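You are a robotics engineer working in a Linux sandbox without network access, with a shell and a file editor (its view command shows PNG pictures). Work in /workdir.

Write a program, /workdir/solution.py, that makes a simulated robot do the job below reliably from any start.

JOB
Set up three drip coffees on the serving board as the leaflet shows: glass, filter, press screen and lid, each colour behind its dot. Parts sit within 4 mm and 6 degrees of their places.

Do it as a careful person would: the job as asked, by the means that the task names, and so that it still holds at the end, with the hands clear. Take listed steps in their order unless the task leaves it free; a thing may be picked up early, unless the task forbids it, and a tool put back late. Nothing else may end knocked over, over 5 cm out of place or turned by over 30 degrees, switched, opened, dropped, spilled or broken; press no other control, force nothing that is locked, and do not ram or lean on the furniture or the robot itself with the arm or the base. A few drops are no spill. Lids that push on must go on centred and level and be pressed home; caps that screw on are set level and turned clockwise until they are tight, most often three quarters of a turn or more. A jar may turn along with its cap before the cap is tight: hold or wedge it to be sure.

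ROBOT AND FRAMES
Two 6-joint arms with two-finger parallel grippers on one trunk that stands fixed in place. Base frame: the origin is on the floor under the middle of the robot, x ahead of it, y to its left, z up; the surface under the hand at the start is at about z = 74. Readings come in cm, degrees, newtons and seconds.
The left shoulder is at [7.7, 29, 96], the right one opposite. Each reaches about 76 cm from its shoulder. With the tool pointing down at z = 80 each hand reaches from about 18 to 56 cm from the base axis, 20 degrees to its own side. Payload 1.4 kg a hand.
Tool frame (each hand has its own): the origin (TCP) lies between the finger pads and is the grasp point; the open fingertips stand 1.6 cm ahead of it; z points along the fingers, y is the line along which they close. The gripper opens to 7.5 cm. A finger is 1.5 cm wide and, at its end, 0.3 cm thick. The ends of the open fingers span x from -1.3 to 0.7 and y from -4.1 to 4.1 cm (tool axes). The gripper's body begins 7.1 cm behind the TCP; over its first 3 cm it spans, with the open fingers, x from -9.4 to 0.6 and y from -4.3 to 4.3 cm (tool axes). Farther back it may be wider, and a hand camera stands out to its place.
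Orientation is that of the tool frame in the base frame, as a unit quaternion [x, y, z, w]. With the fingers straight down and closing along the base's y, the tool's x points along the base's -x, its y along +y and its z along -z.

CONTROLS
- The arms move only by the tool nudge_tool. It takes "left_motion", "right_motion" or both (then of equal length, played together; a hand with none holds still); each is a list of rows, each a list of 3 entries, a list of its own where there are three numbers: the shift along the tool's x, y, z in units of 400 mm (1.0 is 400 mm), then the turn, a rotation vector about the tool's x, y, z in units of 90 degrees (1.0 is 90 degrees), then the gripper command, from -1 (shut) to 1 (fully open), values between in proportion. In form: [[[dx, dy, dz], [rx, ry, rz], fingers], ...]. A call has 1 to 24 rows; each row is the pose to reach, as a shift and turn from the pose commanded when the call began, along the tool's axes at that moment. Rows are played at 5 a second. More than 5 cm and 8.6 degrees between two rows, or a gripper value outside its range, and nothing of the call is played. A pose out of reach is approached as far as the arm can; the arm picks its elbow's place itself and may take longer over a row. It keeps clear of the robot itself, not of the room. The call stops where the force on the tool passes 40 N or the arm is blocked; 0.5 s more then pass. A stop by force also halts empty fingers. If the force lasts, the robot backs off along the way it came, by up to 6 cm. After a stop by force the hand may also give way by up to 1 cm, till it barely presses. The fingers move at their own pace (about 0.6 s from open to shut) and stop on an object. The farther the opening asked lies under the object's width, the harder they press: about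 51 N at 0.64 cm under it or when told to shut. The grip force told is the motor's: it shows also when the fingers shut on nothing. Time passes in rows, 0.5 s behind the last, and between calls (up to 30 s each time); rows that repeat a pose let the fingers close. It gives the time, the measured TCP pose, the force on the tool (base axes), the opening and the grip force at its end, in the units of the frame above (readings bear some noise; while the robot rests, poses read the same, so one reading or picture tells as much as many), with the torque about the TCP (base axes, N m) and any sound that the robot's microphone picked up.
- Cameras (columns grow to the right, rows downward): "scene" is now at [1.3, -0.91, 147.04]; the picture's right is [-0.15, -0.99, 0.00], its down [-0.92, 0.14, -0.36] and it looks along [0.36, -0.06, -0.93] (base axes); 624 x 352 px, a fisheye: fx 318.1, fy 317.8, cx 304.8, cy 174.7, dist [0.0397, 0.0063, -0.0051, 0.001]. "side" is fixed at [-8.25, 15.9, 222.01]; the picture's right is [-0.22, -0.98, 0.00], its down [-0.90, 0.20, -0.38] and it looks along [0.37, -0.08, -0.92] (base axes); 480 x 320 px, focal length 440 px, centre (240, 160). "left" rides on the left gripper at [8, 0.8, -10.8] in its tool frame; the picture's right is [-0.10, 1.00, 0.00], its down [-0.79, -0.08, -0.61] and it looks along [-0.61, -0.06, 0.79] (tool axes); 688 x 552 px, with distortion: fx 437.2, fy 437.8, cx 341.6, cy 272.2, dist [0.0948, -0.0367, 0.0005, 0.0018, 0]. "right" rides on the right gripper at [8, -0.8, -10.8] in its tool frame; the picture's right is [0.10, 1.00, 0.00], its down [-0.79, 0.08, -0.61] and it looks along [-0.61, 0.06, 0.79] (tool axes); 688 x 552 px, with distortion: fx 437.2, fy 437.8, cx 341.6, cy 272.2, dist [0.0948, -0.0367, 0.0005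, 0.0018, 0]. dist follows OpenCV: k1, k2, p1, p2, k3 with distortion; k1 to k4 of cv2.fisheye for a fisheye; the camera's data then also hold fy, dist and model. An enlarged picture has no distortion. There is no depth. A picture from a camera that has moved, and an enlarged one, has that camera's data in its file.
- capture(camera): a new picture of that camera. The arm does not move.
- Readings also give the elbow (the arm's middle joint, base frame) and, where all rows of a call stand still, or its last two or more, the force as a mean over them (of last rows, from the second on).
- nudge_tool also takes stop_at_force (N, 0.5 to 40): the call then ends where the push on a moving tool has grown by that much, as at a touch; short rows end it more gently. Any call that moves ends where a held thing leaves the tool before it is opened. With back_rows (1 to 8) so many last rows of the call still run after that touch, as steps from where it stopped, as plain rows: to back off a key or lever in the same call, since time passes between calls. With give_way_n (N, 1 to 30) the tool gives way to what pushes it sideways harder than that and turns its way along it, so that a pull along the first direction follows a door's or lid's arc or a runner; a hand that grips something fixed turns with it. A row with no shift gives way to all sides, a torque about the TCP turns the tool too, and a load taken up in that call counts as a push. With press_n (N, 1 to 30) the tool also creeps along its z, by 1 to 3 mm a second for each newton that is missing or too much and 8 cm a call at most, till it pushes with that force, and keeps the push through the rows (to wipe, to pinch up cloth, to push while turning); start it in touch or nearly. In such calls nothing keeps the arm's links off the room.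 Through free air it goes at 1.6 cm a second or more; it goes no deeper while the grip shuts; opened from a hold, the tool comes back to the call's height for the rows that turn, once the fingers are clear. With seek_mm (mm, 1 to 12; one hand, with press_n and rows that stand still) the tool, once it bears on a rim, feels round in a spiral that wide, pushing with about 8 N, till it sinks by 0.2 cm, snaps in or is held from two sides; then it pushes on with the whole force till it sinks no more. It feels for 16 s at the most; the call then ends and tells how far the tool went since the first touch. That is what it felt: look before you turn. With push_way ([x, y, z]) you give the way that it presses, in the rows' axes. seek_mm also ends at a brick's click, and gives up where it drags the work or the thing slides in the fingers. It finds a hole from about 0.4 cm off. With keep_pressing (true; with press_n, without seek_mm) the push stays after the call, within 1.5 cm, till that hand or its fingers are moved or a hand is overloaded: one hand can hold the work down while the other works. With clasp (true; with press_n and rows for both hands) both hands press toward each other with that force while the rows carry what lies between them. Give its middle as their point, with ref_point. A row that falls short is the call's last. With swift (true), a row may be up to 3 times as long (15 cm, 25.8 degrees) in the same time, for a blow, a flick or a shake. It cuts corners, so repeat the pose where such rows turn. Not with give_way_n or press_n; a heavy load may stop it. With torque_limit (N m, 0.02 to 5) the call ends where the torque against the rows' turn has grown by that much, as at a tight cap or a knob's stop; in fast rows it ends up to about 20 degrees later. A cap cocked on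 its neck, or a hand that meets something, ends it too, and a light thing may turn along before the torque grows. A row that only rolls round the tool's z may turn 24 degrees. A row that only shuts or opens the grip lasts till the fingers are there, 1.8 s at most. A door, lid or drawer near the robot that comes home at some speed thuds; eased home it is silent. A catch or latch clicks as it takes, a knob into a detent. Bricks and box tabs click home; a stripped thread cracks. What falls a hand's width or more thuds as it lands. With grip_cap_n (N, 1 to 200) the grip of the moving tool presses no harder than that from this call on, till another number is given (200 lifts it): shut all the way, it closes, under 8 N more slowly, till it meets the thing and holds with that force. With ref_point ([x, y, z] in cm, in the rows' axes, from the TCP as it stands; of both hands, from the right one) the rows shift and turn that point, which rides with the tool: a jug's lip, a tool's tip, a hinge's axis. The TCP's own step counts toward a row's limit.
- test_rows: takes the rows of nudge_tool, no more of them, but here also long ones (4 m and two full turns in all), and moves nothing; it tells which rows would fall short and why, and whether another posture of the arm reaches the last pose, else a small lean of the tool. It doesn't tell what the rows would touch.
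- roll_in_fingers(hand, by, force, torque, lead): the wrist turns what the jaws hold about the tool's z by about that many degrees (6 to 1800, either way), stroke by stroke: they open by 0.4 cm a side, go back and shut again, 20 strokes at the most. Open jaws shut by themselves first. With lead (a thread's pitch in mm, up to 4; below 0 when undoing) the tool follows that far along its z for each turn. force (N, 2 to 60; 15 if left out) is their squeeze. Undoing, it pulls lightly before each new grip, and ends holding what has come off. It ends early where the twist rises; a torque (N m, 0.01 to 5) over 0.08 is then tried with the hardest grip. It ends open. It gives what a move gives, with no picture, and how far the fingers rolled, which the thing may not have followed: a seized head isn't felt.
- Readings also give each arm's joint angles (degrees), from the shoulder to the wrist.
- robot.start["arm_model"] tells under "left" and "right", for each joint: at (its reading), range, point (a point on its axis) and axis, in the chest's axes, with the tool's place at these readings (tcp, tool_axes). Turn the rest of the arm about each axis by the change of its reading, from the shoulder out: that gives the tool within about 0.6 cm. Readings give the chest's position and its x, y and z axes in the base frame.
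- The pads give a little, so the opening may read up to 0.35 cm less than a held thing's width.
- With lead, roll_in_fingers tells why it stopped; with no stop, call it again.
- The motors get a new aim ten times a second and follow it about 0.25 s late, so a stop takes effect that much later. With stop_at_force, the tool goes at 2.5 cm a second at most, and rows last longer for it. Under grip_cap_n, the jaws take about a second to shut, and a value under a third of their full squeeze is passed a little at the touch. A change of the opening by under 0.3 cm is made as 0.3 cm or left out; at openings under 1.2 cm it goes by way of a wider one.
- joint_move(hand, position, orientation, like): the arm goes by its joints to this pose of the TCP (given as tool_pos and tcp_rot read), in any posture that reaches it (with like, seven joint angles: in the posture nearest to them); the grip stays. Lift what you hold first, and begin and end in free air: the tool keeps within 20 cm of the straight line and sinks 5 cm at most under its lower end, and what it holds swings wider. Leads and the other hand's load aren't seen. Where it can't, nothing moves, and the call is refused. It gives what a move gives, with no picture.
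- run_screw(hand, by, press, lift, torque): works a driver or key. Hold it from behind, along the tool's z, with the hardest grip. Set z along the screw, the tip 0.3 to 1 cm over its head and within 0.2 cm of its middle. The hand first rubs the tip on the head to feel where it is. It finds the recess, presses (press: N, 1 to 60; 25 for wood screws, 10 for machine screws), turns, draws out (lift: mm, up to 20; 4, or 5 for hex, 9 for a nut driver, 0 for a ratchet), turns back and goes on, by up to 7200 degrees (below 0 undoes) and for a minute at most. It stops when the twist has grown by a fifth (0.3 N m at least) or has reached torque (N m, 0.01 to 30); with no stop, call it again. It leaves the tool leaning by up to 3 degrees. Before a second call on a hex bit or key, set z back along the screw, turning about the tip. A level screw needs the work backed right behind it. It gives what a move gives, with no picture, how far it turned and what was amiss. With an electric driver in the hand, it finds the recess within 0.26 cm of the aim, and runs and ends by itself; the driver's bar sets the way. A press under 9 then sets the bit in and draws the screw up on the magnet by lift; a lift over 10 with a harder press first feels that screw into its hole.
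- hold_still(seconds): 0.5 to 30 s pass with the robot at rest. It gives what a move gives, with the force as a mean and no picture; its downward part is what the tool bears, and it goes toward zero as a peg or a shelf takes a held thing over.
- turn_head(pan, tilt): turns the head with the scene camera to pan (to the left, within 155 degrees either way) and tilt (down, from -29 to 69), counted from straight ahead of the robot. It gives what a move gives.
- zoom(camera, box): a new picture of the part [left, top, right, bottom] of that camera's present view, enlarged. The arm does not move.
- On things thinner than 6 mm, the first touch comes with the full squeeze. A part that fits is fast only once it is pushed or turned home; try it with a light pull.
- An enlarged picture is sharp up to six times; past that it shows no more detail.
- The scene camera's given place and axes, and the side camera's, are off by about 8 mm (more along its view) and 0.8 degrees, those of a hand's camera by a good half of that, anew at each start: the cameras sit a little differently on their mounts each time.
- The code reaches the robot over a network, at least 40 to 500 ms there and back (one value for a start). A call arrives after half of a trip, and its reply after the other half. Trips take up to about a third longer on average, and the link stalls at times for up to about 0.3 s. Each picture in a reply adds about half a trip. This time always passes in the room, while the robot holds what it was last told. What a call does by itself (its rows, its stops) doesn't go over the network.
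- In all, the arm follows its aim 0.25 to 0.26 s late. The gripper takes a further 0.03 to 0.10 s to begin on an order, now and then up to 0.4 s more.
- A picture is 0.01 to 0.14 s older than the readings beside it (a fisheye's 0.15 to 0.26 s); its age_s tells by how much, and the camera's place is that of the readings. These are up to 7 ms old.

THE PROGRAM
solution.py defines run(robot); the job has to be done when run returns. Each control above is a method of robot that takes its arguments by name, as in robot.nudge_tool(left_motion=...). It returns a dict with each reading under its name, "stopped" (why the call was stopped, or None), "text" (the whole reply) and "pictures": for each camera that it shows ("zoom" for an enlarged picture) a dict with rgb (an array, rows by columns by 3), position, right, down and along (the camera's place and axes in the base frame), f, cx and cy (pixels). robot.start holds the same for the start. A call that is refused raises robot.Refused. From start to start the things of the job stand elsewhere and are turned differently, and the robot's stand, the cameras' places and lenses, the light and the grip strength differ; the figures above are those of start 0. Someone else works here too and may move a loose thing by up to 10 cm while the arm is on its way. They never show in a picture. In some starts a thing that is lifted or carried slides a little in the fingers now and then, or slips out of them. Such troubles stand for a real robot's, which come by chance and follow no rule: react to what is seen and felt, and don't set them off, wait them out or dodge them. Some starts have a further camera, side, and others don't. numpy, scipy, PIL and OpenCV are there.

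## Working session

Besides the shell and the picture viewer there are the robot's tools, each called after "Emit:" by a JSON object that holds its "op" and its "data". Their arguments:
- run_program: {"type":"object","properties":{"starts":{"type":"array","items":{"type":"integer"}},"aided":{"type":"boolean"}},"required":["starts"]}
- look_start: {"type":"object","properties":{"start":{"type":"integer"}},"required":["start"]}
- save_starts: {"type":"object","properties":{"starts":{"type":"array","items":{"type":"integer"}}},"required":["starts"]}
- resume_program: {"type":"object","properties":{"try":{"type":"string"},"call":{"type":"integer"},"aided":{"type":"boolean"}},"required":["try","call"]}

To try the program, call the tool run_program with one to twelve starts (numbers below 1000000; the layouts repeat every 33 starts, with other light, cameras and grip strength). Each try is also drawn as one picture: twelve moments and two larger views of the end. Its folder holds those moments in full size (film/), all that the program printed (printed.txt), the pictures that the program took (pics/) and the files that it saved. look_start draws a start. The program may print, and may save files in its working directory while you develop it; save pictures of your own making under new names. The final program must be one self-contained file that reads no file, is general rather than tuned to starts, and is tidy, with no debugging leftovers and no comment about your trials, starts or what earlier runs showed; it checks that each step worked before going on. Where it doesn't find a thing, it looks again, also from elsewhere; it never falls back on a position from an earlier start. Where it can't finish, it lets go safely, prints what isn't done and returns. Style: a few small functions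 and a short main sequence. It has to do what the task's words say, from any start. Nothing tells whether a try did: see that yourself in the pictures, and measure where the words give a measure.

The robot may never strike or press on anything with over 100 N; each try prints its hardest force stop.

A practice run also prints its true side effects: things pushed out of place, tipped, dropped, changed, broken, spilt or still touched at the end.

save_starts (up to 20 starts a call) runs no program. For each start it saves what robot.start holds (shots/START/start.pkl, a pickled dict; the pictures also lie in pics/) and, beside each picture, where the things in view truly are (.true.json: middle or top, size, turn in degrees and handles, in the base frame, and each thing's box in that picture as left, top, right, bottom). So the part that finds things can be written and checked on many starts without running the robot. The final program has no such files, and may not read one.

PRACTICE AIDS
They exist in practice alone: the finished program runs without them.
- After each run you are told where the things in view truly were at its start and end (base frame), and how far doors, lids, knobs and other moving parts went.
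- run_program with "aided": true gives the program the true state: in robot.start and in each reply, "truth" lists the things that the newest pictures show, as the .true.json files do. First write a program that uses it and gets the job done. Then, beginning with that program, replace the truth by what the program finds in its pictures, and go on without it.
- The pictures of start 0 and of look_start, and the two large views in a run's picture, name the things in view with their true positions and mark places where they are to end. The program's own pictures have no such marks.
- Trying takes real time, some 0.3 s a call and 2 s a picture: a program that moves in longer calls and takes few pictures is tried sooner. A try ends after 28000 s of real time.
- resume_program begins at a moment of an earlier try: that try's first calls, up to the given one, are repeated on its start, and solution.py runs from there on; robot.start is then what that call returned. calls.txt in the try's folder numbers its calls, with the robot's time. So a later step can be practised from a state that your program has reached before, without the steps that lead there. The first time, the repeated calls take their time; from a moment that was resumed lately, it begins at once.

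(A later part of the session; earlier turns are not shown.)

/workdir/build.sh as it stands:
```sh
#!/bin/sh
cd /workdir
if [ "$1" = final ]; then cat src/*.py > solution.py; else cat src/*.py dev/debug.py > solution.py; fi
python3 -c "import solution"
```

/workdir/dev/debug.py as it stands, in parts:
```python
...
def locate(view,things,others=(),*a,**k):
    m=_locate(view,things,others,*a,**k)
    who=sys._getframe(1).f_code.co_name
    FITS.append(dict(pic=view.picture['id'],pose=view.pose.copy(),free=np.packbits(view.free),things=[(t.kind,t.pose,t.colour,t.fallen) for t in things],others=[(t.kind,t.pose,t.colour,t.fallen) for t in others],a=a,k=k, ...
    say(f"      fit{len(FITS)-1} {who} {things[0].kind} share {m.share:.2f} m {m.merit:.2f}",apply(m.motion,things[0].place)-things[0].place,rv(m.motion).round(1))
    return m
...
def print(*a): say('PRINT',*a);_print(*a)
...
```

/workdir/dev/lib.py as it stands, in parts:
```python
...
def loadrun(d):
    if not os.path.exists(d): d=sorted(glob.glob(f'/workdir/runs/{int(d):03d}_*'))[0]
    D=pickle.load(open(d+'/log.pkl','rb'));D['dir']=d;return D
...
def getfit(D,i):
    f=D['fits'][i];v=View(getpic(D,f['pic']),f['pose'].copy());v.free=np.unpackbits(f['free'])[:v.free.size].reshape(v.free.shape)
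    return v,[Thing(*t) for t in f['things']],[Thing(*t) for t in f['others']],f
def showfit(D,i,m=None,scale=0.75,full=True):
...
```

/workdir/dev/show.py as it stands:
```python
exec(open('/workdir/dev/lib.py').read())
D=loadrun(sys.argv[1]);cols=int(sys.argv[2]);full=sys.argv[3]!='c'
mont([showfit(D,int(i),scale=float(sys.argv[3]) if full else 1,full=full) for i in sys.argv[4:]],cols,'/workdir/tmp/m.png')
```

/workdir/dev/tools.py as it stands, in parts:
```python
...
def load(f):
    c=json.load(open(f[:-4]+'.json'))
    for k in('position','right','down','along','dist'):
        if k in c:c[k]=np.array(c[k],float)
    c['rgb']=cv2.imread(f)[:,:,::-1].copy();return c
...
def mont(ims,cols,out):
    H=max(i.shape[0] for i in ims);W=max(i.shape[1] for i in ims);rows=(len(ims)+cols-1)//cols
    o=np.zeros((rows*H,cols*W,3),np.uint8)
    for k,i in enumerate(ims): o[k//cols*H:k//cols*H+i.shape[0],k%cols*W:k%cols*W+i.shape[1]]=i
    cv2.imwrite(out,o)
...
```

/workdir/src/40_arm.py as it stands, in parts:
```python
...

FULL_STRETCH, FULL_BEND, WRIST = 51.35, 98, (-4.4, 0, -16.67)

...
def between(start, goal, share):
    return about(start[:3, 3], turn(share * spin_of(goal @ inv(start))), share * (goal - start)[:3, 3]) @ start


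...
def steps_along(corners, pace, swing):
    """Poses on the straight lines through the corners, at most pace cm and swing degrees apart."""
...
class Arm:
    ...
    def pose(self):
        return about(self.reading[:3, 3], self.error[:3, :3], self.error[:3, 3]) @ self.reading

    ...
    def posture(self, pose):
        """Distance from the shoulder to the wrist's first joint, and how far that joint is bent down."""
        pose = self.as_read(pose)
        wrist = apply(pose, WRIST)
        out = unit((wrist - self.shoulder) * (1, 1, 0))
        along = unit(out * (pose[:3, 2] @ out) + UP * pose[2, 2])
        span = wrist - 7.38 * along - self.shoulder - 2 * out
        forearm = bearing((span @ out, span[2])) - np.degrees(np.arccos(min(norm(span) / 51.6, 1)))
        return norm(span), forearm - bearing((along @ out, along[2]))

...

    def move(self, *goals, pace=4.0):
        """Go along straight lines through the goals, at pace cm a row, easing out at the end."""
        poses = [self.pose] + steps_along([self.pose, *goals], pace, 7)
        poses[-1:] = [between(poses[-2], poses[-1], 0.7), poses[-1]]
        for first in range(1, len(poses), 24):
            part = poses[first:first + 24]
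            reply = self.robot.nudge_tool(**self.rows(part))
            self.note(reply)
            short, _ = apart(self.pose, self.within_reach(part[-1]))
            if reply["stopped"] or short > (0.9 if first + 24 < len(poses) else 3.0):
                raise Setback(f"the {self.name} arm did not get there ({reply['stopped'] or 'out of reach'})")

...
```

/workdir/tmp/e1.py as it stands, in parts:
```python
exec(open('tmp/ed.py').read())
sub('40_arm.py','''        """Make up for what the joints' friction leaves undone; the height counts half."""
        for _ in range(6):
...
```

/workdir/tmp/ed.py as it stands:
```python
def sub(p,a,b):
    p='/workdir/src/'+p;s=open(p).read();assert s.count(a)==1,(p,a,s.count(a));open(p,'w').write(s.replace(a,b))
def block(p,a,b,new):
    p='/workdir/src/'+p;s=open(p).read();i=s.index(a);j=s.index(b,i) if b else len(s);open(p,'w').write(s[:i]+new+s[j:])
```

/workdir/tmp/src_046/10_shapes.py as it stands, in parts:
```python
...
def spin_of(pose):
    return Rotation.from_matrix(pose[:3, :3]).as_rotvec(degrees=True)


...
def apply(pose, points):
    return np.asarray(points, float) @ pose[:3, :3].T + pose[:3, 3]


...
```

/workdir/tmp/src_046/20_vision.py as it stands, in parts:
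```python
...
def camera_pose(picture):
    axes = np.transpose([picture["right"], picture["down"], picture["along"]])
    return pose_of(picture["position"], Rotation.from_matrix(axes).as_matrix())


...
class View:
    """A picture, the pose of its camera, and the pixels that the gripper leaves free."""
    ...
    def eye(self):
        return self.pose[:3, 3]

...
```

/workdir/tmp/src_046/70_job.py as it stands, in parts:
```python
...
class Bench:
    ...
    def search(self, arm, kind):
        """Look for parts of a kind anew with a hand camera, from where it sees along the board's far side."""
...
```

```bash
cd /workdir; python3 dev/show.py runs/047_start117 2 1 91 92; cp tmp/m.png tmp/m1.png; python3 dev/show.py runs/047_start122 2 1 221 224; python3 -c "
import cv2,numpy as np
a=cv2.imread('tmp/m1.png');b=cv2.imread('tmp/m.png');cv2.imwrite('tmp/m.png',np.vstack([a,b]))"; sed -n '/filter is not/,$p' runs/047_start122/out.txt | grep -vE "seen_at|find_board" | head -60 | cut -c1-170
```

```text
PRINT Looking again: the filter is not where it was.
      fit225 watch_hold screen share 0.00 m 0.00 [0. 0. 0.] [0. 0. 0.]
      fit226 watch_hold screen share 0.00 m 0.00 [0. 0. 0.] [0. 0. 0.]
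      fit227 watch_hold screen share 0.00 m 0.00 [0. 0. 0.] [0. 0. 0.]
SETDOWN [ 57.4  -19.06  74.  ] lean 0 tilt 27 head 12 y 102
213 t422 r rows 4 [48.89 -8.89 92.12] F [-5.1 -1.2 -3.1] gap 1.29 21.3   
214 t424 r rows 9 [ 55.12 -20.11  89.16] F [-0.6  0.9  0.7] gap 1.29 20.6   
215 t429 r rows 17 [ 55.15 -20.1   77.47] F [ 1.5 -0.4  0.6] gap 1.29 20.8   
216 t431 r rows 5 [ 55.23 -20.12  77.38] F [-0.3  0.3 -0.1] gap 2.08 0.0   
217 t432 r rows 4 [ 55.23 -20.03  81.82] F [ 4.5  0.2 -2. ] gap 2.08 0.1   
218 t438 r rows 24 [ 20.75 -47.97  98.17] F [ 1.2 -1.6  0.8] gap 2.08 0.1   
219 t439 r rows 1 [ 20.4  -48.65  97.9 ] F [-1.7  2.9 -2.2] gap 2.08 0.0   
SURVEY [50.    2.65 74.03] [3, 3, 2] [array([ 0.07, -0.08]), array([0.03, 0.02]), array([ 0.01, -0.05])] missing [] off-table []
TAKE right screen  [ 56.87 -19.32  74.  ]  tilt 27 head 12
224 t454 r rows 20 [ 51.87 -20.63  82.29] F [-4.6 -1.1  1.4] gap 4.49 0.0   
      fit257 sight screen share 0.49 m 0.49 [-0.14 -0.06 -0.  ] [-0.5  0.1 -0. ]
        err [1.7  0.59 0.07] [-0.2 -0.7  3.5] 
226 t458 r rows 6 [ 54.68 -20.02  78.78] F [-3.3 -1.2  1.5] gap 4.49 0.1   
      fit258 sight screen share 0.51 m 0.51 [ 0.05 -0.07 -0.02] [-0.1 -0.3 -0. ]
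        err [1.68 0.65 0.1 ] [-0.1 -0.5  3.5] 
228 t460 r rows 4 [ 54.69 -20.04  77.57] F [0.  0.  0.3] gap 4.49 0.1   
        settle take 1 [-0.03 -0.04 -0.08] 
229 t464 r rows 5 [ 54.77 -20.05  77.51] F [5.8 1.2 1.6] gap 1.3 16.7   
230 t466 r rows 4 [ 54.68 -20.09  81.7 ] F [-1.4 -1.5 -3.4] gap 1.29 21.2   
PUT [51.14 -7.84 84.53] head 26
231 t469 r rows 11 [47.35 -9.55 94.97] F [ 0.5  0.  -1. ] gap 1.29 20.5   
      fit259 watch_hold screen share 0.46 m 0.42 [-0.06  0.   -0.03] [-0.3  0.4  0.2]
      fit260 watch_hold screen share 0.48 m 0.47 [-0.02  0.   -0.11] [-0.2  0.9  0.1]
      fit261 watch_hold screen share 0.48 m 0.48 [-0.02  0.   -0.11] [-0.2  0.9  0.1]
      fit262 sight filter share 0.61 m 0.61 [-0.04 -0.02  0.02] [-0.3 -0.1  0. ]
        err [1.62 0.57 0.06] [-0.4 -0.6  3.5] 
233 t473 r rows 4 [49.1  -8.51 92.49] F [-4.7 -2.9 -1.1] gap 1.29 20.8   
      fit263 watch_hold screen share 0.48 m 0.47 [ 0.01 -0.01 -0.  ] [ 0.2  0.1 -0.1]
      fit264 watch_hold screen share 0.48 m 0.47 [ 0.02 -0.01 -0.03] [ 0.2  0.3 -0.1]
      fit265 watch_hold screen share 0.48 m 0.48 [ 0.02 -0.01 -0.02] [ 0.2  0.3 -0.1]
      fit266 sight filter share 0.64 m 0.64 [ 0.03  0.05 -0.01] [ 0.1 -0.1  0. ]
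        err [1.6  0.53 0.07] [-0.5 -0.5  3.5] 
235 t476 r rows 3 [49.24 -8.56 91.61] F [4.  0.8 0. ] gap 1.29 21.0   
        settle lower_into 1 [-0.1  -0.    0.04] 
236 t478 r rows 7 [49.09 -8.55 88.24] F [-0.1  0.2 -0.2] gap 1.29 21.0   
      fit267 watch_hold screen share 0.00 m 0.00 [0. 0. 0.] [0. 0. 0.]
      fit268 watch_hold screen share 0.00 m 0.00 [0. 0. 0.] [0. 0. 0.]
      fit269 sight filter share 0.61 m 0.61 [ 0.11 -0.05 -0.01] [-0.1  0.1 -0.1]
        err [1.48 0.57 0.08] [-0.4 -0.7  3.5] 
238 t480 r rows 2 [49.27 -8.53 88.06] F [-3.8 -0.9  0.8] gap 1.29 21.6   
        settle lower_into 1 [-0.01 -0.07 -0.04] 
  at release [0.   0.07 0.12] [-0.   0.1 -0. ] 
239 t482 r rows 5 [49.32 -8.49 88.01] F [1.  1.2 0.7] gap 2.08 0.0   
240 t484 r rows 4 [49.35 -8.49 92.29] F [ 0.3  0.2 -2.3] gap 2.08 0.0   
241 t486 r rows 4 [ 45.75 -10.21  92.4 ] F [4.  1.2 0.3] gap 2.08 0.0   
      fit270 sight filter share 0.56 m 0.56 [-0.02  0.11  0.01] [-0.1  0.1  0.1]
        err [1.48 0.44 0.06] [-0.3 -0.8  3.4] 
      fit271 put screen share 0.59 m 0.59 [-0.11 -0.01 -0.04] [-0.2  1.2 -0. ]
  placed [-0.1   0.06  0.08] [-0.2  1.4 -0. ]
243 t492 r rows 21 [ 20.43 -48.45  97.89] F [-1.9  1.8 -0.9] gap 2.08 0.1   
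SURVEY [50.    2.65 74.03] [3, 3, 3] [array([ 0.07, -0.08]), array([0.04, 0.03]), array([0.12, 0.26])] missing [] off-table []
TAKE right lid red [ 44.95 -39.2   74.  ]  tilt 42 head -13
248 t502 r rows 12 [ 39.77 -38.61  82.54] F [-0.4 -1.1  1.9] gap 4.49 0.0   
      fit301 sight lid share 0.80 m 0.80 [-0.3   0.03 -0.2 ] [ 0.5 -0.5 -0. ]
        err [1.85 0.49 0.28] [-0.8 -0.3  3.4] 
```

View /workdir/tmp/m.png

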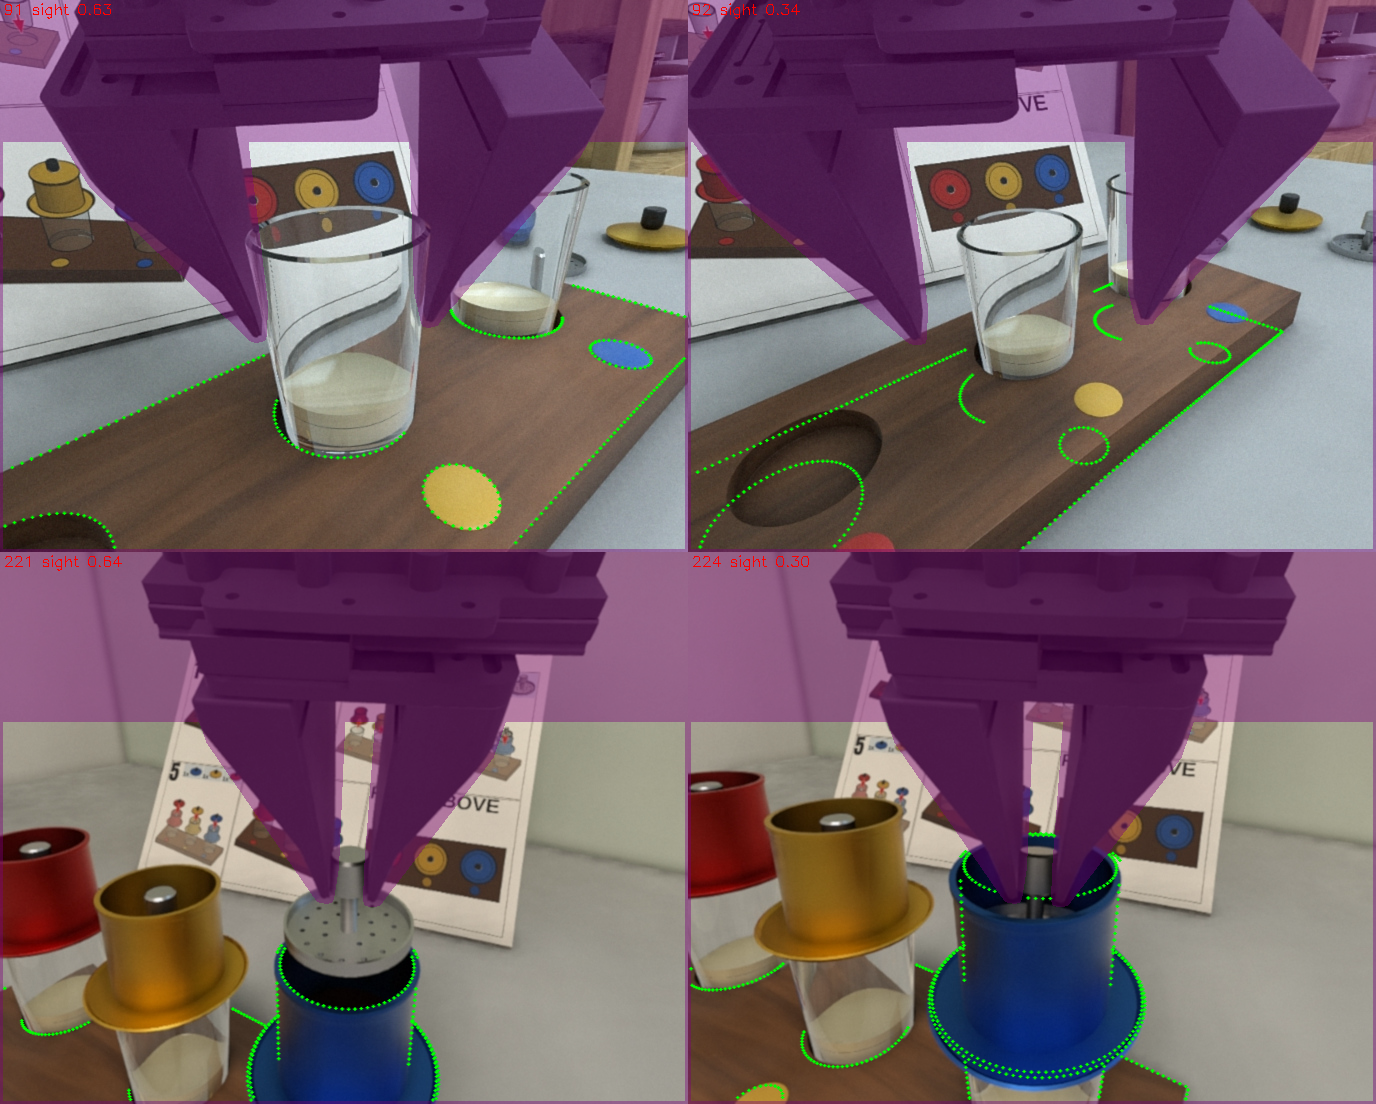

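```bash
cd /workdir; cat dev/lib.py | head -70
```

```text
import sys,glob;sys.path.insert(0,'/workdir/dev')
from tools import *
for _f in sorted(glob.glob('/workdir/src/[0-8]*.py')): exec(compile(open(_f).read(),_f,'exec'),globals())
def truth0(s):
    T={}
    for f in glob.glob(f'/workdir/shots/{s%33}/pics/*.true.json'):
        for t in json.load(open(f))['things']: T[(t['name'].split()[-1],tuple(t['centre']))]=t
    return T
def overlay(view,things,others=(),out=400,pad=15,flip=True):
    e=view.outline(things,others);u=view.pixels(e[:,:3]);u=u[view.shows(e[:,:3])]
    if len(u)==0:u=np.array([[0,0],[600,500]])
    m=(u.max(0)+u.min(0))/2
    return crop(view.picture['rgb'],*m,np.ptp(u,axis=0).max()/2+pad,out,u,flip)
def loadrun(d):
    if not os.path.exists(d): d=sorted(glob.glob(f'/workdir/runs/{int(d):03d}_*'))[0]
    D=pickle.load(open(d+'/log.pkl','rb'));D['dir']=d;return D
def getpic(D,i):
    p=D['pics'][i];return dict(p,rgb=cv2.imdecode(p['rgb'],1))
def getfit(D,i):
    f=D['fits'][i];v=View(getpic(D,f['pic']),f['pose'].copy());v.free=np.unpackbits(f['free'])[:v.free.size].reshape(v.free.shape)
    return v,[Thing(*t) for t in f['things']],[Thing(*t) for t in f['others']],f
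def showfit(D,i,m=None,scale=0.75,full=True):
    v,T,O,f=getfit(D,i);m=f['match'][0] if m is None else m
    T=[t.moved(m) for t in T];flip='dist' in v.picture
    if not full: im=overlay(v,T,O,flip=flip)
    else:
        e=v.outline(T,O);u=v.pixels(e[:,:3])[v.shows(e[:,:3])];im=v.picture['rgb'][:,:,::-1].copy()
        im[v.free==0]=im[v.free==0]*0.6+[50,0,50]
        for p in u: cv2.circle(im,(int(p[0]*16),int(p[1]*16)),18,(0,255,0),-1,cv2.LINE_AA,4)
        im=cv2.resize(im[::-1,::-1] if flip else im,None,fx=scale,fy=scale,interpolation=cv2.INTER_AREA)
    cv2.putText(im,f"{i} {f['who']} {f['match'][1]:.2f}",(3,14),0,0.5,(0,0,255),1);return im
```

```bash
cd /workdir; cat > tmp/d3.py <<'E'
exec(open('/workdir/dev/lib.py').read())
D=loadrun('runs/047_start117');v,T,O,f=getfit(D,92)
print(f['a'],f['k'])
ms=[np.eye(4)]
for r in (1.0,1.5,2.0,3.5):
    m=locate(v,T,O,r,min(r,2),min(2*r,6));print(r,m.share,m.merit,apply(m.motion,T[0].place)-T[0].place,spin_of(m.motion));ms.append(m.motion)
mont([showfit(D,92,m=m,scale=0.7) for m in ms[:4]],2,'/workdir/tmp/m.png')
E
python3 tmp/d3.py
python3 - <<'E'
import glob,re,numpy as np
# shift found by the sight after release
S=[]
for f in glob.glob('/workdir/runs/04[5-7]_*/out.txt'):
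    L=open(f).read().split('\n')
    for i,l in enumerate(L):
        if re.search(r'fit\d+ put ',l):
            m=re.search(r'sight (\w+) share (\S+) m (\S+) \[(.*?)\] \[(.*?)\]',L[i-2])
            S.append((np.linalg.norm(np.array(m[4].split(),float)),np.linalg.norm(np.array(m[5].split(),float)),float(m[2]),m[1],f[14:27]))
S.sort(reverse=True);print(len(S));[print(s) for s in S[:8]]
print(sorted(S,key=lambda s:-s[1])[:5]);print(sorted(S,key=lambda s:s[2])[:5])
E
```

```text
(1.0, 1.0, 2.0) {}
1.0 0.33852327457331827 0.28477386916789865 [1.71 0.01 0.3 ] [ 0.46 -0.39  1.28]
1.5 0.3454744581200971 0.31362652574860506 [1.94 0.02 0.06] [ 0.79 -1.2   1.46]
2.0 0.29756402070374444 0.2136714755495332 [1.75 0.21 2.05] [-2.33 -7.69 -0.57]
3.5 0.791194001757072 0.7740281733471222 [ 1.92 -1.22  2.34] [-1.93 -2.96 -0.04]
431
(np.float64(0.5471745608121781), np.float64(5.357238094391549), 0.6, 'filter', '045_start82/o')
(np.float64(0.47874836814343297), np.float64(1.004987562112089), 0.56, 'filter', '045_start82/o')
(np.float64(0.4290687590584987), np.float64(0.1), 0.69, 'filter', '045_start96/o')
(np.float64(0.40718546143004664), np.float64(0.7211102550927979), 0.62, 'filter', '047_start127/')
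(np.float64(0.4004996878900157), np.float64(3.5014282800023193), 0.68, 'filter', '046_start114/')
(np.float64(0.3769615364994153), np.float64(0.223606797749979), 0.53, 'board', '046_start117/')
(np.float64(0.3606937759374287), np.float64(1.61245154965971), 0.57, 'filter', '047_start128/')
(np.float64(0.3303028912982749), np.float64(0.2), 0.63, 'filter', '046_start110/')
[(np.float64(0.5471745608121781), np.float64(5.357238094391549), 0.6, 'filter', '045_start82/o'), (np.float64(0.4004996878900157), np.float64(3.5014282800023193), 0.68, 'filter', '046_start114/'), (np.float64(0.11704699910719625), np.float64(3.3075670817082456), 0.72, 'filter', '045_start75/o'), (np.float64(0.140356688476182), np.float64(2.0223748416156684), 0.66, 'filter', '046_start111/'), (np.float64(0.20639767440550294), np.float64(2.004993765576342), 0.63, 'filter', '045_start97/o')]
[(np.float64(0.07874007874011811), np.float64(0.17320508075688776), 0.46, 'glass', '046_start114/'), (np.float64(0.03605551275463989), np.float64(0.6708203932499369), 0.49, 'glass', '045_start82/o'), (np.float64(0.14594519519326427), np.float64(0.17320508075688776), 0.5, 'filter', '047_start128/'), (np.float64(0.13638181696985857), np.float64(0.30000000000000004), 0.5, 'glass', '045_start71/o'), (np.float64(0.28460498941515416), np.float64(0.58309518948453), 0.51, 'filter', '047_start124/')]
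```

View /workdir/tmp/m.png

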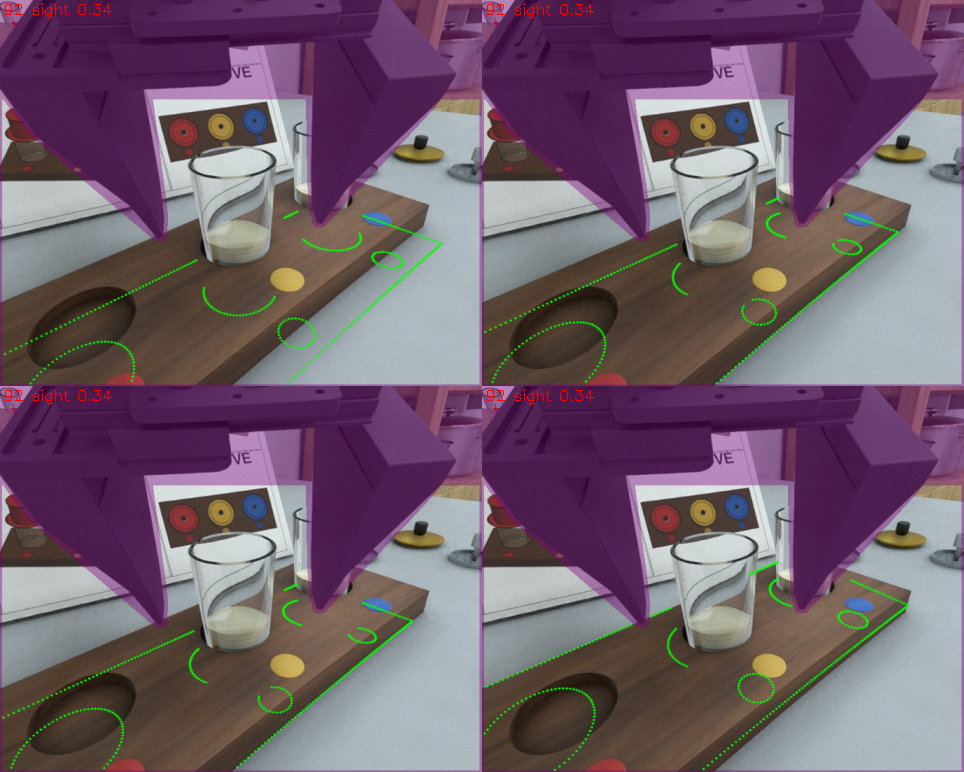

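```bash
cd /workdir; cat > tmp/d4.py <<'E'
exec(open('/workdir/dev/lib.py').read())
for run,a,b in(('047_start117',55,65),('046_start117',44,59)):
    D=loadrun('runs/'+run)
    for e in D['log']:
        if a<=e['n']<=b: print(e['n'],e['name'],e.get('t'),e.get('left_tool_pos'),e.get('left_joint angles'),e.get('left_ft_force'),e.get('left_elbow'))
    for p in D['pics']:
        if a<=p['call']<=b: print(p['call'],p.get('age_s'),p['position'])
E
python3 tmp/d4.py; grep -E " err " runs/047_start117/out.txt | head -24
```

```text
55 nudge_tool 109.9 [54.4, -2.5, 81.82] [33.7, 67.1, 0.0, 39.0, 47.4, 89.6, 0.8] [10.5, -6.9, -1.2] [27.9, 15.4, 106.28]
56 nudge_tool 111.0 [54.54, -2.54, 81.98] [33.6, 67.3, 0.0, 38.1, 47.9, 89.6, 0.8] [-3.3, 2.2, -0.7] [27.92, 15.41, 106.21]
57 nudge_tool 112.5 [54.5, -2.52, 80.88] [33.7, 68.5, 0.0, 38.1, 47.3, 89.6, 0.8] [-0.9, 0.7, -0.3] [28.1, 15.31, 105.7]
58 capture None None None None None
59 nudge_tool 114.3 [54.65, -2.55, 80.7] [33.6, 70.7, 0.0, 34.1, 49.7, 89.7, 0.7] [-3.6, 2.5, 0.7] [28.41, 15.1, 104.7]
60 nudge_tool 116.2 [54.77, -2.54, 80.7] [33.5, 71.7, 0.0, 32.0, 50.8, 89.6, 0.7] [2.8, -2.5, 1.8] [28.62, 14.99, 104.3]
61 nudge_tool 117.8 [54.26, -2.29, 84.78] [33.6, 69.9, 0.0, 26.3, 58.6, 89.6, 0.7] [7.2, -3.9, -1.6] [28.3, 15.2, 105.08]
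62 nudge_tool 119.4 [50.97, -0.04, 84.93] [33.6, 51.3, 0.0, 61.6, 41.1, 89.6, 0.6] [-1.7, 1.4, -2.8] [24.81, 17.5, 112.49]
63 capture None None None None None
64 nudge_tool 125.5 [25.79, 44.53, 97.55] [-34.9, -5.2, 0.0, 109.7, 65.8, 91.9, -0.8] [-2.4, -1.9, -2.0] [5.69, 29.79, 122.32]
65 nudge_tool 126.9 [22.55, 47.89, 97.72] [-44.7, -4.7, 0.0, 108.9, 67.1, 92.6, -4.5] [-0.4, -0.6, -0.7] [5.89, 29.9, 122.29]
58 0.035 [45.    4.61 86.98]
63 0.036 [41.48  7.09 91.04]
44 capture None None None None None
45 nudge_tool 90.9 [54.45, -2.12, 81.76] [33.4, 67.2, 0.0, 38.8, 48.0, 89.5, 0.6] [8.9, -6.0, -1.9] [28.0, 15.51, 106.21]
46 nudge_tool 92.0 [54.54, -2.29, 81.91] [33.4, 67.8, 0.0, 37.2, 48.8, 89.5, 1.0] [8.3, -5.2, -1.5] [28.08, 15.4, 105.99]
47 nudge_tool 93.6 [54.57, -2.19, 80.66] [33.3, 68.1, 0.0, 39.5, 46.4, 89.4, 1.0] [1.7, -1.1, -1.2] [28.1, 15.5, 105.89]
48 capture None None None None None
49 nudge_tool 95.9 [54.8, -2.45, 81.01] [33.4, 74.3, 0.0, 25.8, 55.2, 89.4, 0.5] [8.1, -5.8, 1.4] [28.9, 14.9, 103.1]
50 nudge_tool 97.2 [54.99, -2.56, 80.98] [33.4, 75.3, 0.0, 24.1, 55.7, 89.4, 0.5] [4.3, -2.5, 9.6] [28.98, 14.8, 102.68]
51 nudge_tool 98.3 [55.4, -2.89, 81.28] [33.4, 73.4, 0.0, 27.7, 52.3, 89.4, 0.5] [-8.4, 4.9, 10.6] [28.79, 15.01, 103.6]
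52 nudge_tool 99.6 [55.34, -2.89, 81.19] [33.5, 73.9, 0.0, 26.7, 53.0, 89.6, 0.6] [-4.8, 4.6, 14.0] [28.79, 14.9, 103.31]
53 nudge_tool 100.9 [55.18, -2.6, 81.04] [33.4, 74.1, 0.0, 26.6, 53.6, 89.5, 0.6] [-1.7, 1.5, 18.1] [28.9, 14.91, 103.29]
54 nudge_tool 102.3 [55.01, -2.61, 80.81] [33.5, 74.4, 0.0, 26.4, 54.0, 89.6, 0.5] [-4.3, 2.3, 19.9] [28.9, 14.91, 103.1]
55 nudge_tool 104.2 [52.5, -0.93, 78.12] [33.4, 77.7, 0.0, 24.3, 61.0, 89.5, 0.5] [7.1, -4.4, -2.0] [29.2, 14.71, 101.62]
56 nudge_tool 105.8 [51.78, -0.4, 82.61] [33.4, 71.3, 0.0, 27.0, 64.6, 89.4, 0.5] [-4.5, 2.8, -1.3] [28.58, 15.1, 104.48]
57 nudge_tool 107.3 [48.54, 1.69, 82.87] [33.4, 53.5, 0.0, 60.9, 47.9, 89.4, 0.4] [-6.6, 4.3, -0.7] [25.39, 17.21, 111.71]
58 capture None None None None None
59 nudge_tool 113.5 [25.38, 44.49, 97.41] [-34.9, -5.2, 0.0, 110.1, 66.2, 92.7, -0.6] [-2.5, -1.5, -2.6] [5.72, 29.8, 122.31]
44 0.027 [44.92  4.77 88.63]
48 0.019 [45.06  4.89 86.73]
58 0.041 [39.83  8.35 90.6 ]
        err [-0.07 -0.57 -0.68] [-0.5  0.5 -0. ] 
        err [-0.02 -0.49 -0.75] [-0.9  0.7 -0. ] 
        err [-0.11  0.15 -0.36] [ 0.2  1.  -0.5] 
        err [-0.15  0.24 -0.3 ] [ 0.2  1.  -0.5] 
        err [-0.16  0.22 -0.32] [ 0.3  1.1 -0.5] 
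        err [-0.1   0.11 -0.28] [ 0.3  1.  -0.5] 
        err [-0.09  0.09 -0.33] [ 0.4  0.9 -0.5] 
        err [-0.74  0.38  0.78] [ 0.9 -4.  -0. ] 
        err [-0.63  0.43  0.71] [ 0.7 -4.   0. ] 
        err [-0.41 -0.    0.32] [-1.3 -3.3 -0.7] 
        err [-0.37  0.09  0.25] [-1.3 -3.3 -0.7] 
        err [-0.49  0.01  0.28] [-1.3 -3.3 -0.7] 
        err [-0.44  0.4   0.57] [-0.5 -3.9 -0.8] 
        err [-0.38  0.4   0.52] [-0.5 -3.7 -0.8] 
        err [-0.39  0.    0.34] [-1.1 -3.6 -0.8] 
        err [-0.31  0.12  0.36] [-1.2 -3.5 -0.7] 
        err [-0.37  0.08  0.34] [-1.2 -3.8 -0.6] 
        err [-0.36 -0.03  0.33] [-1.2 -3.7 -0.7] 
        err [-0.65  0.49  0.65] [ 0.  -3.  -0.7] 
        err [-0.66  0.39  0.71] [ 0.  -3.  -0.7] 
        err [-0.42 -0.02  0.46] [-1.  -3.1 -0.5] 
        err [-0.41  0.01  0.44] [-1.1 -3.2 -0.7] 
        err [-0.47 -0.06  0.39] [-1.3 -3.5 -0.9] 
        err [-0.51 -0.09  0.35] [-1.5 -3.7 -0.9] 
```

```bash
cd /workdir; sed -n 58,66p runs/047_start117/calls.txt | cut -c1-150; cat > solution.py <<'E'
import pickle
def run(robot):
    out=[]
    def cap(tag):
        r=robot.capture(camera="left");out.append((tag,r["pictures"]["left"]))
    def go(v):
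        r=robot.nudge_tool(left_motion=[[[x*k/4/40 for x in v],[0,0,0],1] for k in (1,2,3,4)]);print(r["left_tool_pos"],r["left_joint angles"],r["left_ft_force"])
    cap("now");robot.hold_still(seconds=3);cap("3 s")
    go((0,0,-1));cap("back 1");go((0,0,1));cap("fwd 1")
    go((2,0,-2));cap("back more");go((-2,0,2));cap("fwd again")
    pickle.dump(out,open("caps.pkl","wb"))
E
```

```text
58 112.8 s capture
59 114.3 s nudge_tool
60 116.2 s nudge_tool
61 117.8 s nudge_tool
62 119.4 s nudge_tool
63 119.6 s capture
64 125.5 s nudge_tool
65 126.9 s nudge_tool
66 128.2 s turn_head
```

Emit:
{"op": "resume_program", "data": {"try": "047_start117", "call": 62}}

```text
start 117: the program ran to its end; ended at 132 s after 11 calls; force stops 0; side effects: none; picture: runs/048_start117/film.png
truly, at the start (base frame, cm): coffee glass middle [45.1, 19.2, 77.8], turned -123.0 degrees; coffee filter middle [50.4, 33.3, 76.9], turned -103.0 degrees; press screen middle [38.4, -14.2, 75.6], turned -76.0 degrees; filter lid middle [47.1, -46.4, 75.4], turned -58.0 degrees; coffee glass middle [59.0, 19.7, 77.8], turned 170.0 degrees; coffee filter middle [63.8, 30.7, 76.9], turned -85.0 degrees; press screen middle [58.5, -25.7, 75.6], turned 112.0 degrees; filter lid middle [55.8, -35.3, 75.4], turned -91.0 degrees; coffee glass middle [40.4, 31.5, 77.8], turned 163.0 degrees; coffee filter middle [52.4, 44.9, 76.9], turned -62.0 degrees; press screen middle [48.7, -33.2, 75.6], turned -93.0 degrees; filter lid middle [69.5, -40.1, 75.4], turned -73.0 degrees
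truly, at the end (base frame, cm): coffee glass middle [54.9, -13.5, 79.0], turned -155.0 degrees; coffee filter middle [50.4, 33.3, 76.9], turned -103.0 degrees; press screen middle [38.4, -14.2, 75.6], turned -76.0 degrees; filter lid middle [47.1, -46.4, 75.4], turned -58.0 degrees; coffee glass middle [59.0, 19.7, 77.8], turned 170.0 degrees; coffee filter middle [63.8, 30.7, 76.9], turned -85.0 degrees; press screen middle [58.5, -25.7, 75.6], turned 112.0 degrees; filter lid middle [55.8, -35.3, 75.4], turned -91.0 degrees; coffee glass middle [54.7, -3.2, 79.0], turned 119.0 degrees; coffee filter middle [52.4, 44.9, 76.9], turned -62.0 degrees; press screen middle [48.7, -33.2, 75.6], turned -93.0 degrees; filter lid middle [69.5, -40.1, 75.4], turned -73.0 degrees; serving board middle [53.7, -3.0, 75.1], turned -90.0 degrees; leaflet middle [78.5, -2.1, 87.3], turned -104.0 degrees
[50.61, 0.14, 85.94] [33.6, 49.9, 0.0, 61.9, 42.4, 89.6, 0.6] [8.9, -6.0, -0.5]
[50.92, 0.0, 85.2] [33.6, 51.4, 0.0, 60.9, 42.1, 89.6, 0.6] [-4.6, 2.8, -0.2]
[48.76, 1.47, 85.92] [33.5, 44.1, 0.0, 72.2, 38.2, 89.6, 0.5] [5.0, -3.5, -0.1]
[50.93, -0.01, 85.13] [33.6, 51.2, 0.0, 61.4, 41.5, 89.6, 0.6] [-9.3, 6.2, -0.7]
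```

```bash
cd /workdir; ./build.sh; cat > tmp/d5.py <<'E'
exec(open('/workdir/dev/lib.py').read())
D=loadrun('runs/047_start117');v,T,O,f=getfit(D,92)
P0=camera_pose(v.picture)
ims=[]
for tag,p in pickle.load(open('runs/048_start117/caps.pkl','rb')):
    w=View(p,v.pose@inv(P0)@camera_pose(p));w.free=v.free
    m=locate(w,T,O,3.5,2,6);print(tag,p.get('age_s'),round(m.share,2),apply(m.motion,T[0].place)-T[0].place,spin_of(m.motion))
D=loadrun('runs/046_start117');v,T,O,f=getfit(D,58)
m=locate(v,T,O,3.5,2,6);print(round(m.share,2),apply(m.motion,T[0].place)-T[0].place,spin_of(m.motion))
E
python3 tmp/d5.py
```

```text
now 0.026 0.79 [ 1.91 -1.21  2.34] [-1.92 -2.98 -0.05]
3 s 0.014 0.69 [-0.09  0.14 -0.03] [ 0.12  0.06 -0.03]
back 1 0.038 0.7 [-0.1   0.2  -0.03] [ 0.09  0.01 -0.01]
fwd 1 0.013 0.7 [-0.08  0.14 -0.04] [ 0.11  0.02 -0.03]
back more 0.045 0.73 [-0.1   0.21 -0.17] [ 0.11  0.02 -0.02]
fwd again 0.02 0.69 [-0.09  0.15 -0.07] [ 0.12  0.04 -0.02]
0.79 [ 2.06 -1.5   2.87] [-2.05 -3.61 -0.28]
```

```bash
cd /workdir; cat > tmp/d6.py <<'E'
import pickle,glob,numpy as np
from scipy.spatial.transform import Rotation as R
np.set_printoptions(precision=2,suppress=True,linewidth=200)
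rows=[]
for d in sorted(glob.glob('runs/04[5-7]_start*')):
    D=pickle.load(open(d+'/log.pkl','rb'));L={e['n']:e for e in D['log']}
    for i,f in enumerate(D['fits']):
        if f['who']!='sight': continue
        p=D['pics'][f['pic']];n=p['call'];h=L[n]['args']['camera']
        moves=[L[k] for k in range(1,n) if L[k]['name']=='nudge_tool' and h+'_motion' in L[k]['args']]
        if len(moves)<2: continue
        a,b=moves[-2:];m=f['match'][0];pl=f['things'][0][1][:3,3]
        nr=len(b['args'][h+'_motion'])
        if nr>6: continue
        rows.append((abs(b[h+'_joint angles'][3]-a[h+'_joint angles'][3]),d[5:],i,f['a'][0],nr,a[h+'_joint angles'][3],b[h+'_joint angles'][3],round(f['match'][1],2),round(np.linalg.norm(m[:3,:3]@pl+m[:3,3]-pl),2),round(np.degrees(R.from_matrix(m[:3,:3]).magnitude()),1),p.get('age_s')))
rows.sort(key=lambda r:-r[0])
for r in rows[:40]: print('%.0f'%r[0],*r[1:])
E
python3 tmp/d6.py
```

```text
35 047_start117 92 1.0 4 26.3 61.6 0.34 1.67 1.5 0.036
35 045_start82 104 1.0 4 23.8 58.6 0.39 1.55 3.8 0.027
34 046_start117 58 1.0 4 27.0 60.9 0.14 0.21 0.8 0.041
31 045_start80 57 1.0 4 30.0 61.2 0.61 0.01 0.1 0.068
30 045_start73 153 3.5 5 95.2 65.3 0.57 0.57 1.0 0.05
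28 046_start99 243 1.0 4 31.7 59.9 0.6 0.27 0.4 0.104
28 047_start124 30 3.5 5 92.6 64.7 0.52 1.53 2.0 0.033
28 045_start74 153 3.5 5 92.1 64.4 0.63 0.69 1.1 0.029
28 046_start103 150 3.5 5 94.5 66.9 0.58 0.91 1.6 0.019
26 046_start102 153 3.5 5 96.3 69.9 0.57 0.7 0.9 0.032
26 047_start124 58 1.0 4 38.7 64.8 0.67 0.08 0.1 0.042
26 046_start103 30 3.5 5 91.4 65.9 0.73 0.56 0.9 0.022
24 047_start125 238 1.0 4 40.8 65.2 0.65 0.18 1.0 0.046
24 046_start111 112 1.0 4 41.4 65.6 0.63 0.08 0.5 0.049
24 046_start99 161 3.5 4 93.1 69.0 0.6 0.96 1.9 0.123
24 047_start123 150 3.5 4 88.2 64.2 0.61 0.71 2.5 0.088
24 047_start127 234 1.0 4 40.8 64.7 0.62 0.41 0.7 0.041
24 046_start119 43 1.0 4 45.2 68.9 0.73 0.13 0.3 0.019
24 047_start131 30 3.5 4 89.8 66.1 0.66 2.14 3.0 0.02
24 047_start124 54 0.6 4 66.2 42.7 0.68 0.22 0.3 0.027
23 046_start111 235 1.0 4 41.6 65.0 0.68 0.02 0.1 0.043
23 047_start122 154 3.5 4 89.5 66.2 0.58 0.69 1.7 0.039
23 045_start97 104 1.0 4 44.7 67.9 0.62 0.12 0.2 0.035
23 046_start110 243 1.0 4 42.4 65.6 0.63 0.33 0.2 0.027
23 047_start131 267 1.0 4 43.3 66.4 0.66 0.2 0.2 0.02
23 047_start122 319 1.0 4 41.6 64.7 0.59 0.08 0.4 0.039
23 046_start102 260 1.0 4 42.6 65.6 0.61 0.06 0.2 0.045
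23 047_start123 230 1.0 4 42.4 65.3 0.62 0.09 0.9 0.116
23 047_start126 142 1.0 4 45.2 68.0 0.72 0.05 0.2 0.02
23 045_start76 300 0.6 6 66.6 44.0 0.79 0.07 0.0 0.023
23 045_start96 134 1.0 4 46.0 68.6 0.62 0.06 0.2 0.127
23 046_start105 224 1.0 4 43.0 65.6 0.61 0.32 1.6 0.045
23 047_start120 159 3.5 4 90.6 68.0 0.55 0.89 1.7 0.027
23 046_start114 255 1.0 4 43.9 66.4 0.62 0.15 1.0 0.023
22 046_start110 43 1.0 4 47.2 69.7 0.74 0.03 0.2 0.029
22 047_start117 170 1.0 4 45.0 67.4 0.69 0.08 0.2 0.028
22 045_start93 53 1.0 4 47.1 69.5 0.67 0.06 0.1 0.075
22 046_start119 107 1.0 4 46.1 68.5 0.74 0.19 0.2 0.04
22 045_start83 154 1.0 4 45.7 68.1 0.61 0.11 0.1 0.035
22 045_start93 274 0.6 6 58.9 36.6 0.75 0.07 0.1 0.102
```

```bash
cd /workdir; python3 - <<'E'
import pickle
D=pickle.load(open('runs/047_start117/log.pkl','rb'))
m=[e for e in D['log'] if e['n']==62][0]['args']['left_motion'];print(m)
open('solution.py','w').write('''import pickle
V=%r
def run(robot):
    out=[]
    def go(shares,tag=None):
        r=robot.nudge_tool(left_motion=[[[x*k for x in V],[0,0,0],1] for k in shares]);print(tag,r["t"],r["left_tool_pos"],r["left_joint angles"])
        if tag:
            for k in range(3): out.append((tag+" %%d"%%k,robot.capture(camera="left")["pictures"]["left"]))
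    def ret():
        go([-k/10 for k in range(1,11)]);robot.hold_still(seconds=2)
    go([1/3,2/3,.9,1],"same");ret()
    go([1/3,2/3,.9,1,1,1,1],"pause");ret()
    go([1/6,2/6,3/6,4/6,5/6,.95,1],"half");ret()
    go([.1,1/3,2/3,.9,1],"ease in");ret()
    pickle.dump(out,open("caps.pkl","wb"))
'''%m[-1][0])
E
```

```text
[[[0.030135648686266236, 0.00046522026315161115, -0.014238586901156402], [-7.522796007052685e-18, 3.1355322258441223e-17, -4.7389908864843254e-17], 1.0], [[0.06027129737253247, 0.0009304405263030446, -0.028477173802312804], [1.8717239010050346e-17, 3.1355322258441223e-17, 1.6794637575859106e-18], 1.0], [[0.0813662514529188, 0.0012560947105090925, -0.03844418463312227], [2.0714287676103438e-17, 3.1355322258441223e-17, 7.362846314764645e-19], 1.0], [[0.0904069460587987, 0.001395660789454478, -0.042715760703469205], [3.738551157342977e-17, 1.537893293001653e-17, 3.647481771350074e-17], 1.0]]
```

Emit:
{"op": "resume_program", "data": {"try": "047_start117", "call": 61}}

```text
start 117: the program ran to its end; ended at 151 s after 24 calls; force stops 0; side effects: none; picture: runs/049_start117/film.png
truly, at the start (base frame, cm): coffee glass middle [45.1, 19.2, 77.8], turned -123.0 degrees; coffee filter middle [50.4, 33.3, 76.9], turned -103.0 degrees; press screen middle [38.4, -14.2, 75.6], turned -76.0 degrees; filter lid middle [47.1, -46.4, 75.4], turned -58.0 degrees; coffee glass middle [59.0, 19.7, 77.8], turned 170.0 degrees; coffee filter middle [63.8, 30.7, 76.9], turned -85.0 degrees; press screen middle [58.5, -25.7, 75.6], turned 112.0 degrees; filter lid middle [55.8, -35.3, 75.4], turned -91.0 degrees; coffee glass middle [40.4, 31.5, 77.8], turned 163.0 degrees; coffee filter middle [52.4, 44.9, 76.9], turned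 -62.0 degrees; press screen middle [48.7, -33.2, 75.6], turned -93.0 degrees; filter lid middle [69.5, -40.1, 75.4], turned -73.0 degrees
truly, at the end (base frame, cm): coffee glass middle [54.9, -13.5, 79.0], turned -155.0 degrees; coffee filter middle [50.4, 33.3, 76.9], turned -103.0 degrees; press screen middle [38.4, -14.2, 75.6], turned -76.0 degrees; filter lid middle [47.1, -46.4, 75.4], turned -58.0 degrees; coffee glass middle [59.0, 19.7, 77.8], turned 170.0 degrees; coffee filter middle [63.8, 30.7, 76.9], turned -85.0 degrees; press screen middle [58.5, -25.7, 75.6], turned 112.0 degrees; filter lid middle [55.8, -35.3, 75.4], turned -91.0 degrees; coffee glass middle [54.7, -3.2, 79.0], turned 119.0 degrees; coffee filter middle [52.4, 44.9, 76.9], turned -62.0 degrees; press screen middle [48.7, -33.2, 75.6], turned -93.0 degrees; filter lid middle [69.5, -40.1, 75.4], turned -73.0 degrees; serving board middle [53.7, -3.0, 75.1], turned -90.0 degrees; leaflet middle [78.5, -2.1, 87.3], turned -104.0 degrees
same 119.3 [51.06, -0.07, 85.05] [33.5, 51.4, 0.0, 61.2, 41.2, 89.6, 0.6]
None 123.0 [54.01, -2.06, 84.76] [33.6, 69.7, 0.0, 26.5, 59.3, 89.6, 0.7]
pause 127.8 [50.85, 0.06, 84.85] [33.6, 51.4, 0.0, 61.6, 41.4, 89.6, 0.6]
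None 131.5 [54.18, -2.23, 85.19] [33.6, 68.1, 0.0, 29.1, 57.3, 89.6, 0.7]
half 136.3 [50.87, 0.03, 84.84] [33.6, 51.6, 0.0, 61.2, 41.8, 89.6, 0.6]
None 140.0 [54.25, -2.25, 85.18] [33.6, 68.3, 0.0, 28.7, 57.3, 89.6, 0.7]
ease in 144.5 [50.73, 0.12, 84.67] [33.6, 51.5, 0.0, 61.8, 41.5, 89.6, 0.6]
None 148.2 [54.14, -2.25, 85.13] [33.7, 68.3, 0.0, 28.7, 57.5, 89.6, 0.7]
```

```bash
cd /workdir; ./build.sh; sed -i 's/048_start117/049_start117/' tmp/d5.py; python3 tmp/d5.py
```

```text
same 0 0.029 0.78 [ 2.16 -1.34  2.62] [-2.18 -3.3  -0.  ]
same 1 0.037 0.81 [ 1.14 -0.65  1.35] [-1.1  -1.72  0.01]
same 2 0.034 0.72 [0.09 0.06 0.11] [-0.03 -0.15  0.03]
pause 0 0.015 0.75 [0.12 0.01 0.19] [-0.08 -0.28 -0.02]
pause 1 0.036 0.7 [-0.07  0.11 -0.01] [ 0.08 -0.   -0.04]
pause 2 0.033 0.7 [-0.06  0.12 -0.01] [ 0.08 -0.   -0.05]
half 0 0.034 0.71 [-0.02  0.11 -0.  ] [ 0.08 -0.04 -0.01]
half 1 0.031 0.71 [-0.02  0.11 -0.01] [ 0.08 -0.04 -0.02]
half 2 0.039 0.71 [-0.03  0.11 -0.  ] [ 0.08 -0.03 -0.02]
ease in 0 0.028 0.82 [ 0.62 -0.33  0.72] [-0.56 -0.96 -0.03]
ease in 1 0.036 0.71 [-0.06  0.13  0.02] [ 0.07 -0.03 -0.02]
ease in 2 0.033 0.71 [-0.06  0.13  0.01] [ 0.07 -0.04 -0.02]
0.79 [ 2.06 -1.5   2.87] [-2.05 -3.61 -0.28]
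```

```bash
cd /workdir; cat > tmp/e2.py <<'E'
exec(open('tmp/ed.py').read())
sub('40_arm.py','FULL_STRETCH, FULL_BEND, WRIST = 51.35, 98, (-4.4, 0, -16.67)','STRAIGHT, FULL_STRETCH, FULL_BEND, WRIST = 51.6, 51.35, 98, (-4.4, 0, -16.67)')
sub('40_arm.py','min(norm(span) / 51.6, 1)','min(norm(span) / STRAIGHT, 1)')
sub('40_arm.py','''    def move(self, *goals, pace=4.0):
        """Go along straight lines through the goals, at pace cm a row, easing out at the end."""
        poses = [self.pose] + steps_along([self.pose, *goals], pace, 7)
        poses[-1:] = [between(poses[-2], poses[-1], 0.7), poses[-1]]
        for first in range(1, len(poses), 24):
''','''    def eased(self, poses):
        """Steps through the poses that grow finer at the end and near full stretch, where the elbow would whip."""
        slack = np.log([STRAIGHT - min(self.posture(pose)[0], FULL_STRETCH) for pose in poses])
        counts = 1 + (abs(np.diff(slack)) / 0.6).astype(int)
        poses = [between(start, goal, k / count) for start, goal, count in zip(poses, poses[1:], counts)
                 for k in range(count)] + poses[-1:]
        return poses[1:-1] + [between(poses[-2], poses[-1], 0.7), poses[-1]]

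    def move(self, *goals, pace=4.0):
        """Go along straight lines through the goals, at pace cm a row."""
        poses = self.eased([self.pose] + steps_along([self.pose, *goals], pace, 7))
        for first in range(0, len(poses), 24):
''')
E
python3 tmp/e2.py; ./build.sh; sed -n '/def eased/,/def settle/p' src/40_arm.py
```

```text
    def eased(self, poses):
        """Steps through the poses that grow finer at the end and near full stretch, where the elbow would whip."""
        slack = np.log([STRAIGHT - min(self.posture(pose)[0], FULL_STRETCH) for pose in poses])
        counts = 1 + (abs(np.diff(slack)) / 0.6).astype(int)
        poses = [between(start, goal, k / count) for start, goal, count in zip(poses, poses[1:], counts)
                 for k in range(count)] + poses[-1:]
        return poses[1:-1] + [between(poses[-2], poses[-1], 0.7), poses[-1]]

    def move(self, *goals, pace=4.0):
        """Go along straight lines through the goals, at pace cm a row."""
        poses = self.eased([self.pose] + steps_along([self.pose, *goals], pace, 7))
        for first in range(0, len(poses), 24):
            part = poses[first:first + 24]
            reply = self.robot.nudge_tool(**self.rows(part))
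            self.note(reply)
            short, _ = apart(self.pose, self.within_reach(part[-1]))
            if reply["stopped"] or short > (0.9 if first + 24 < len(poses) else 3.0):
                raise Setback(f"the {self.name} arm did not get there ({reply['stopped'] or 'out of reach'})")

    def settle(self, goal, tolerance):
```

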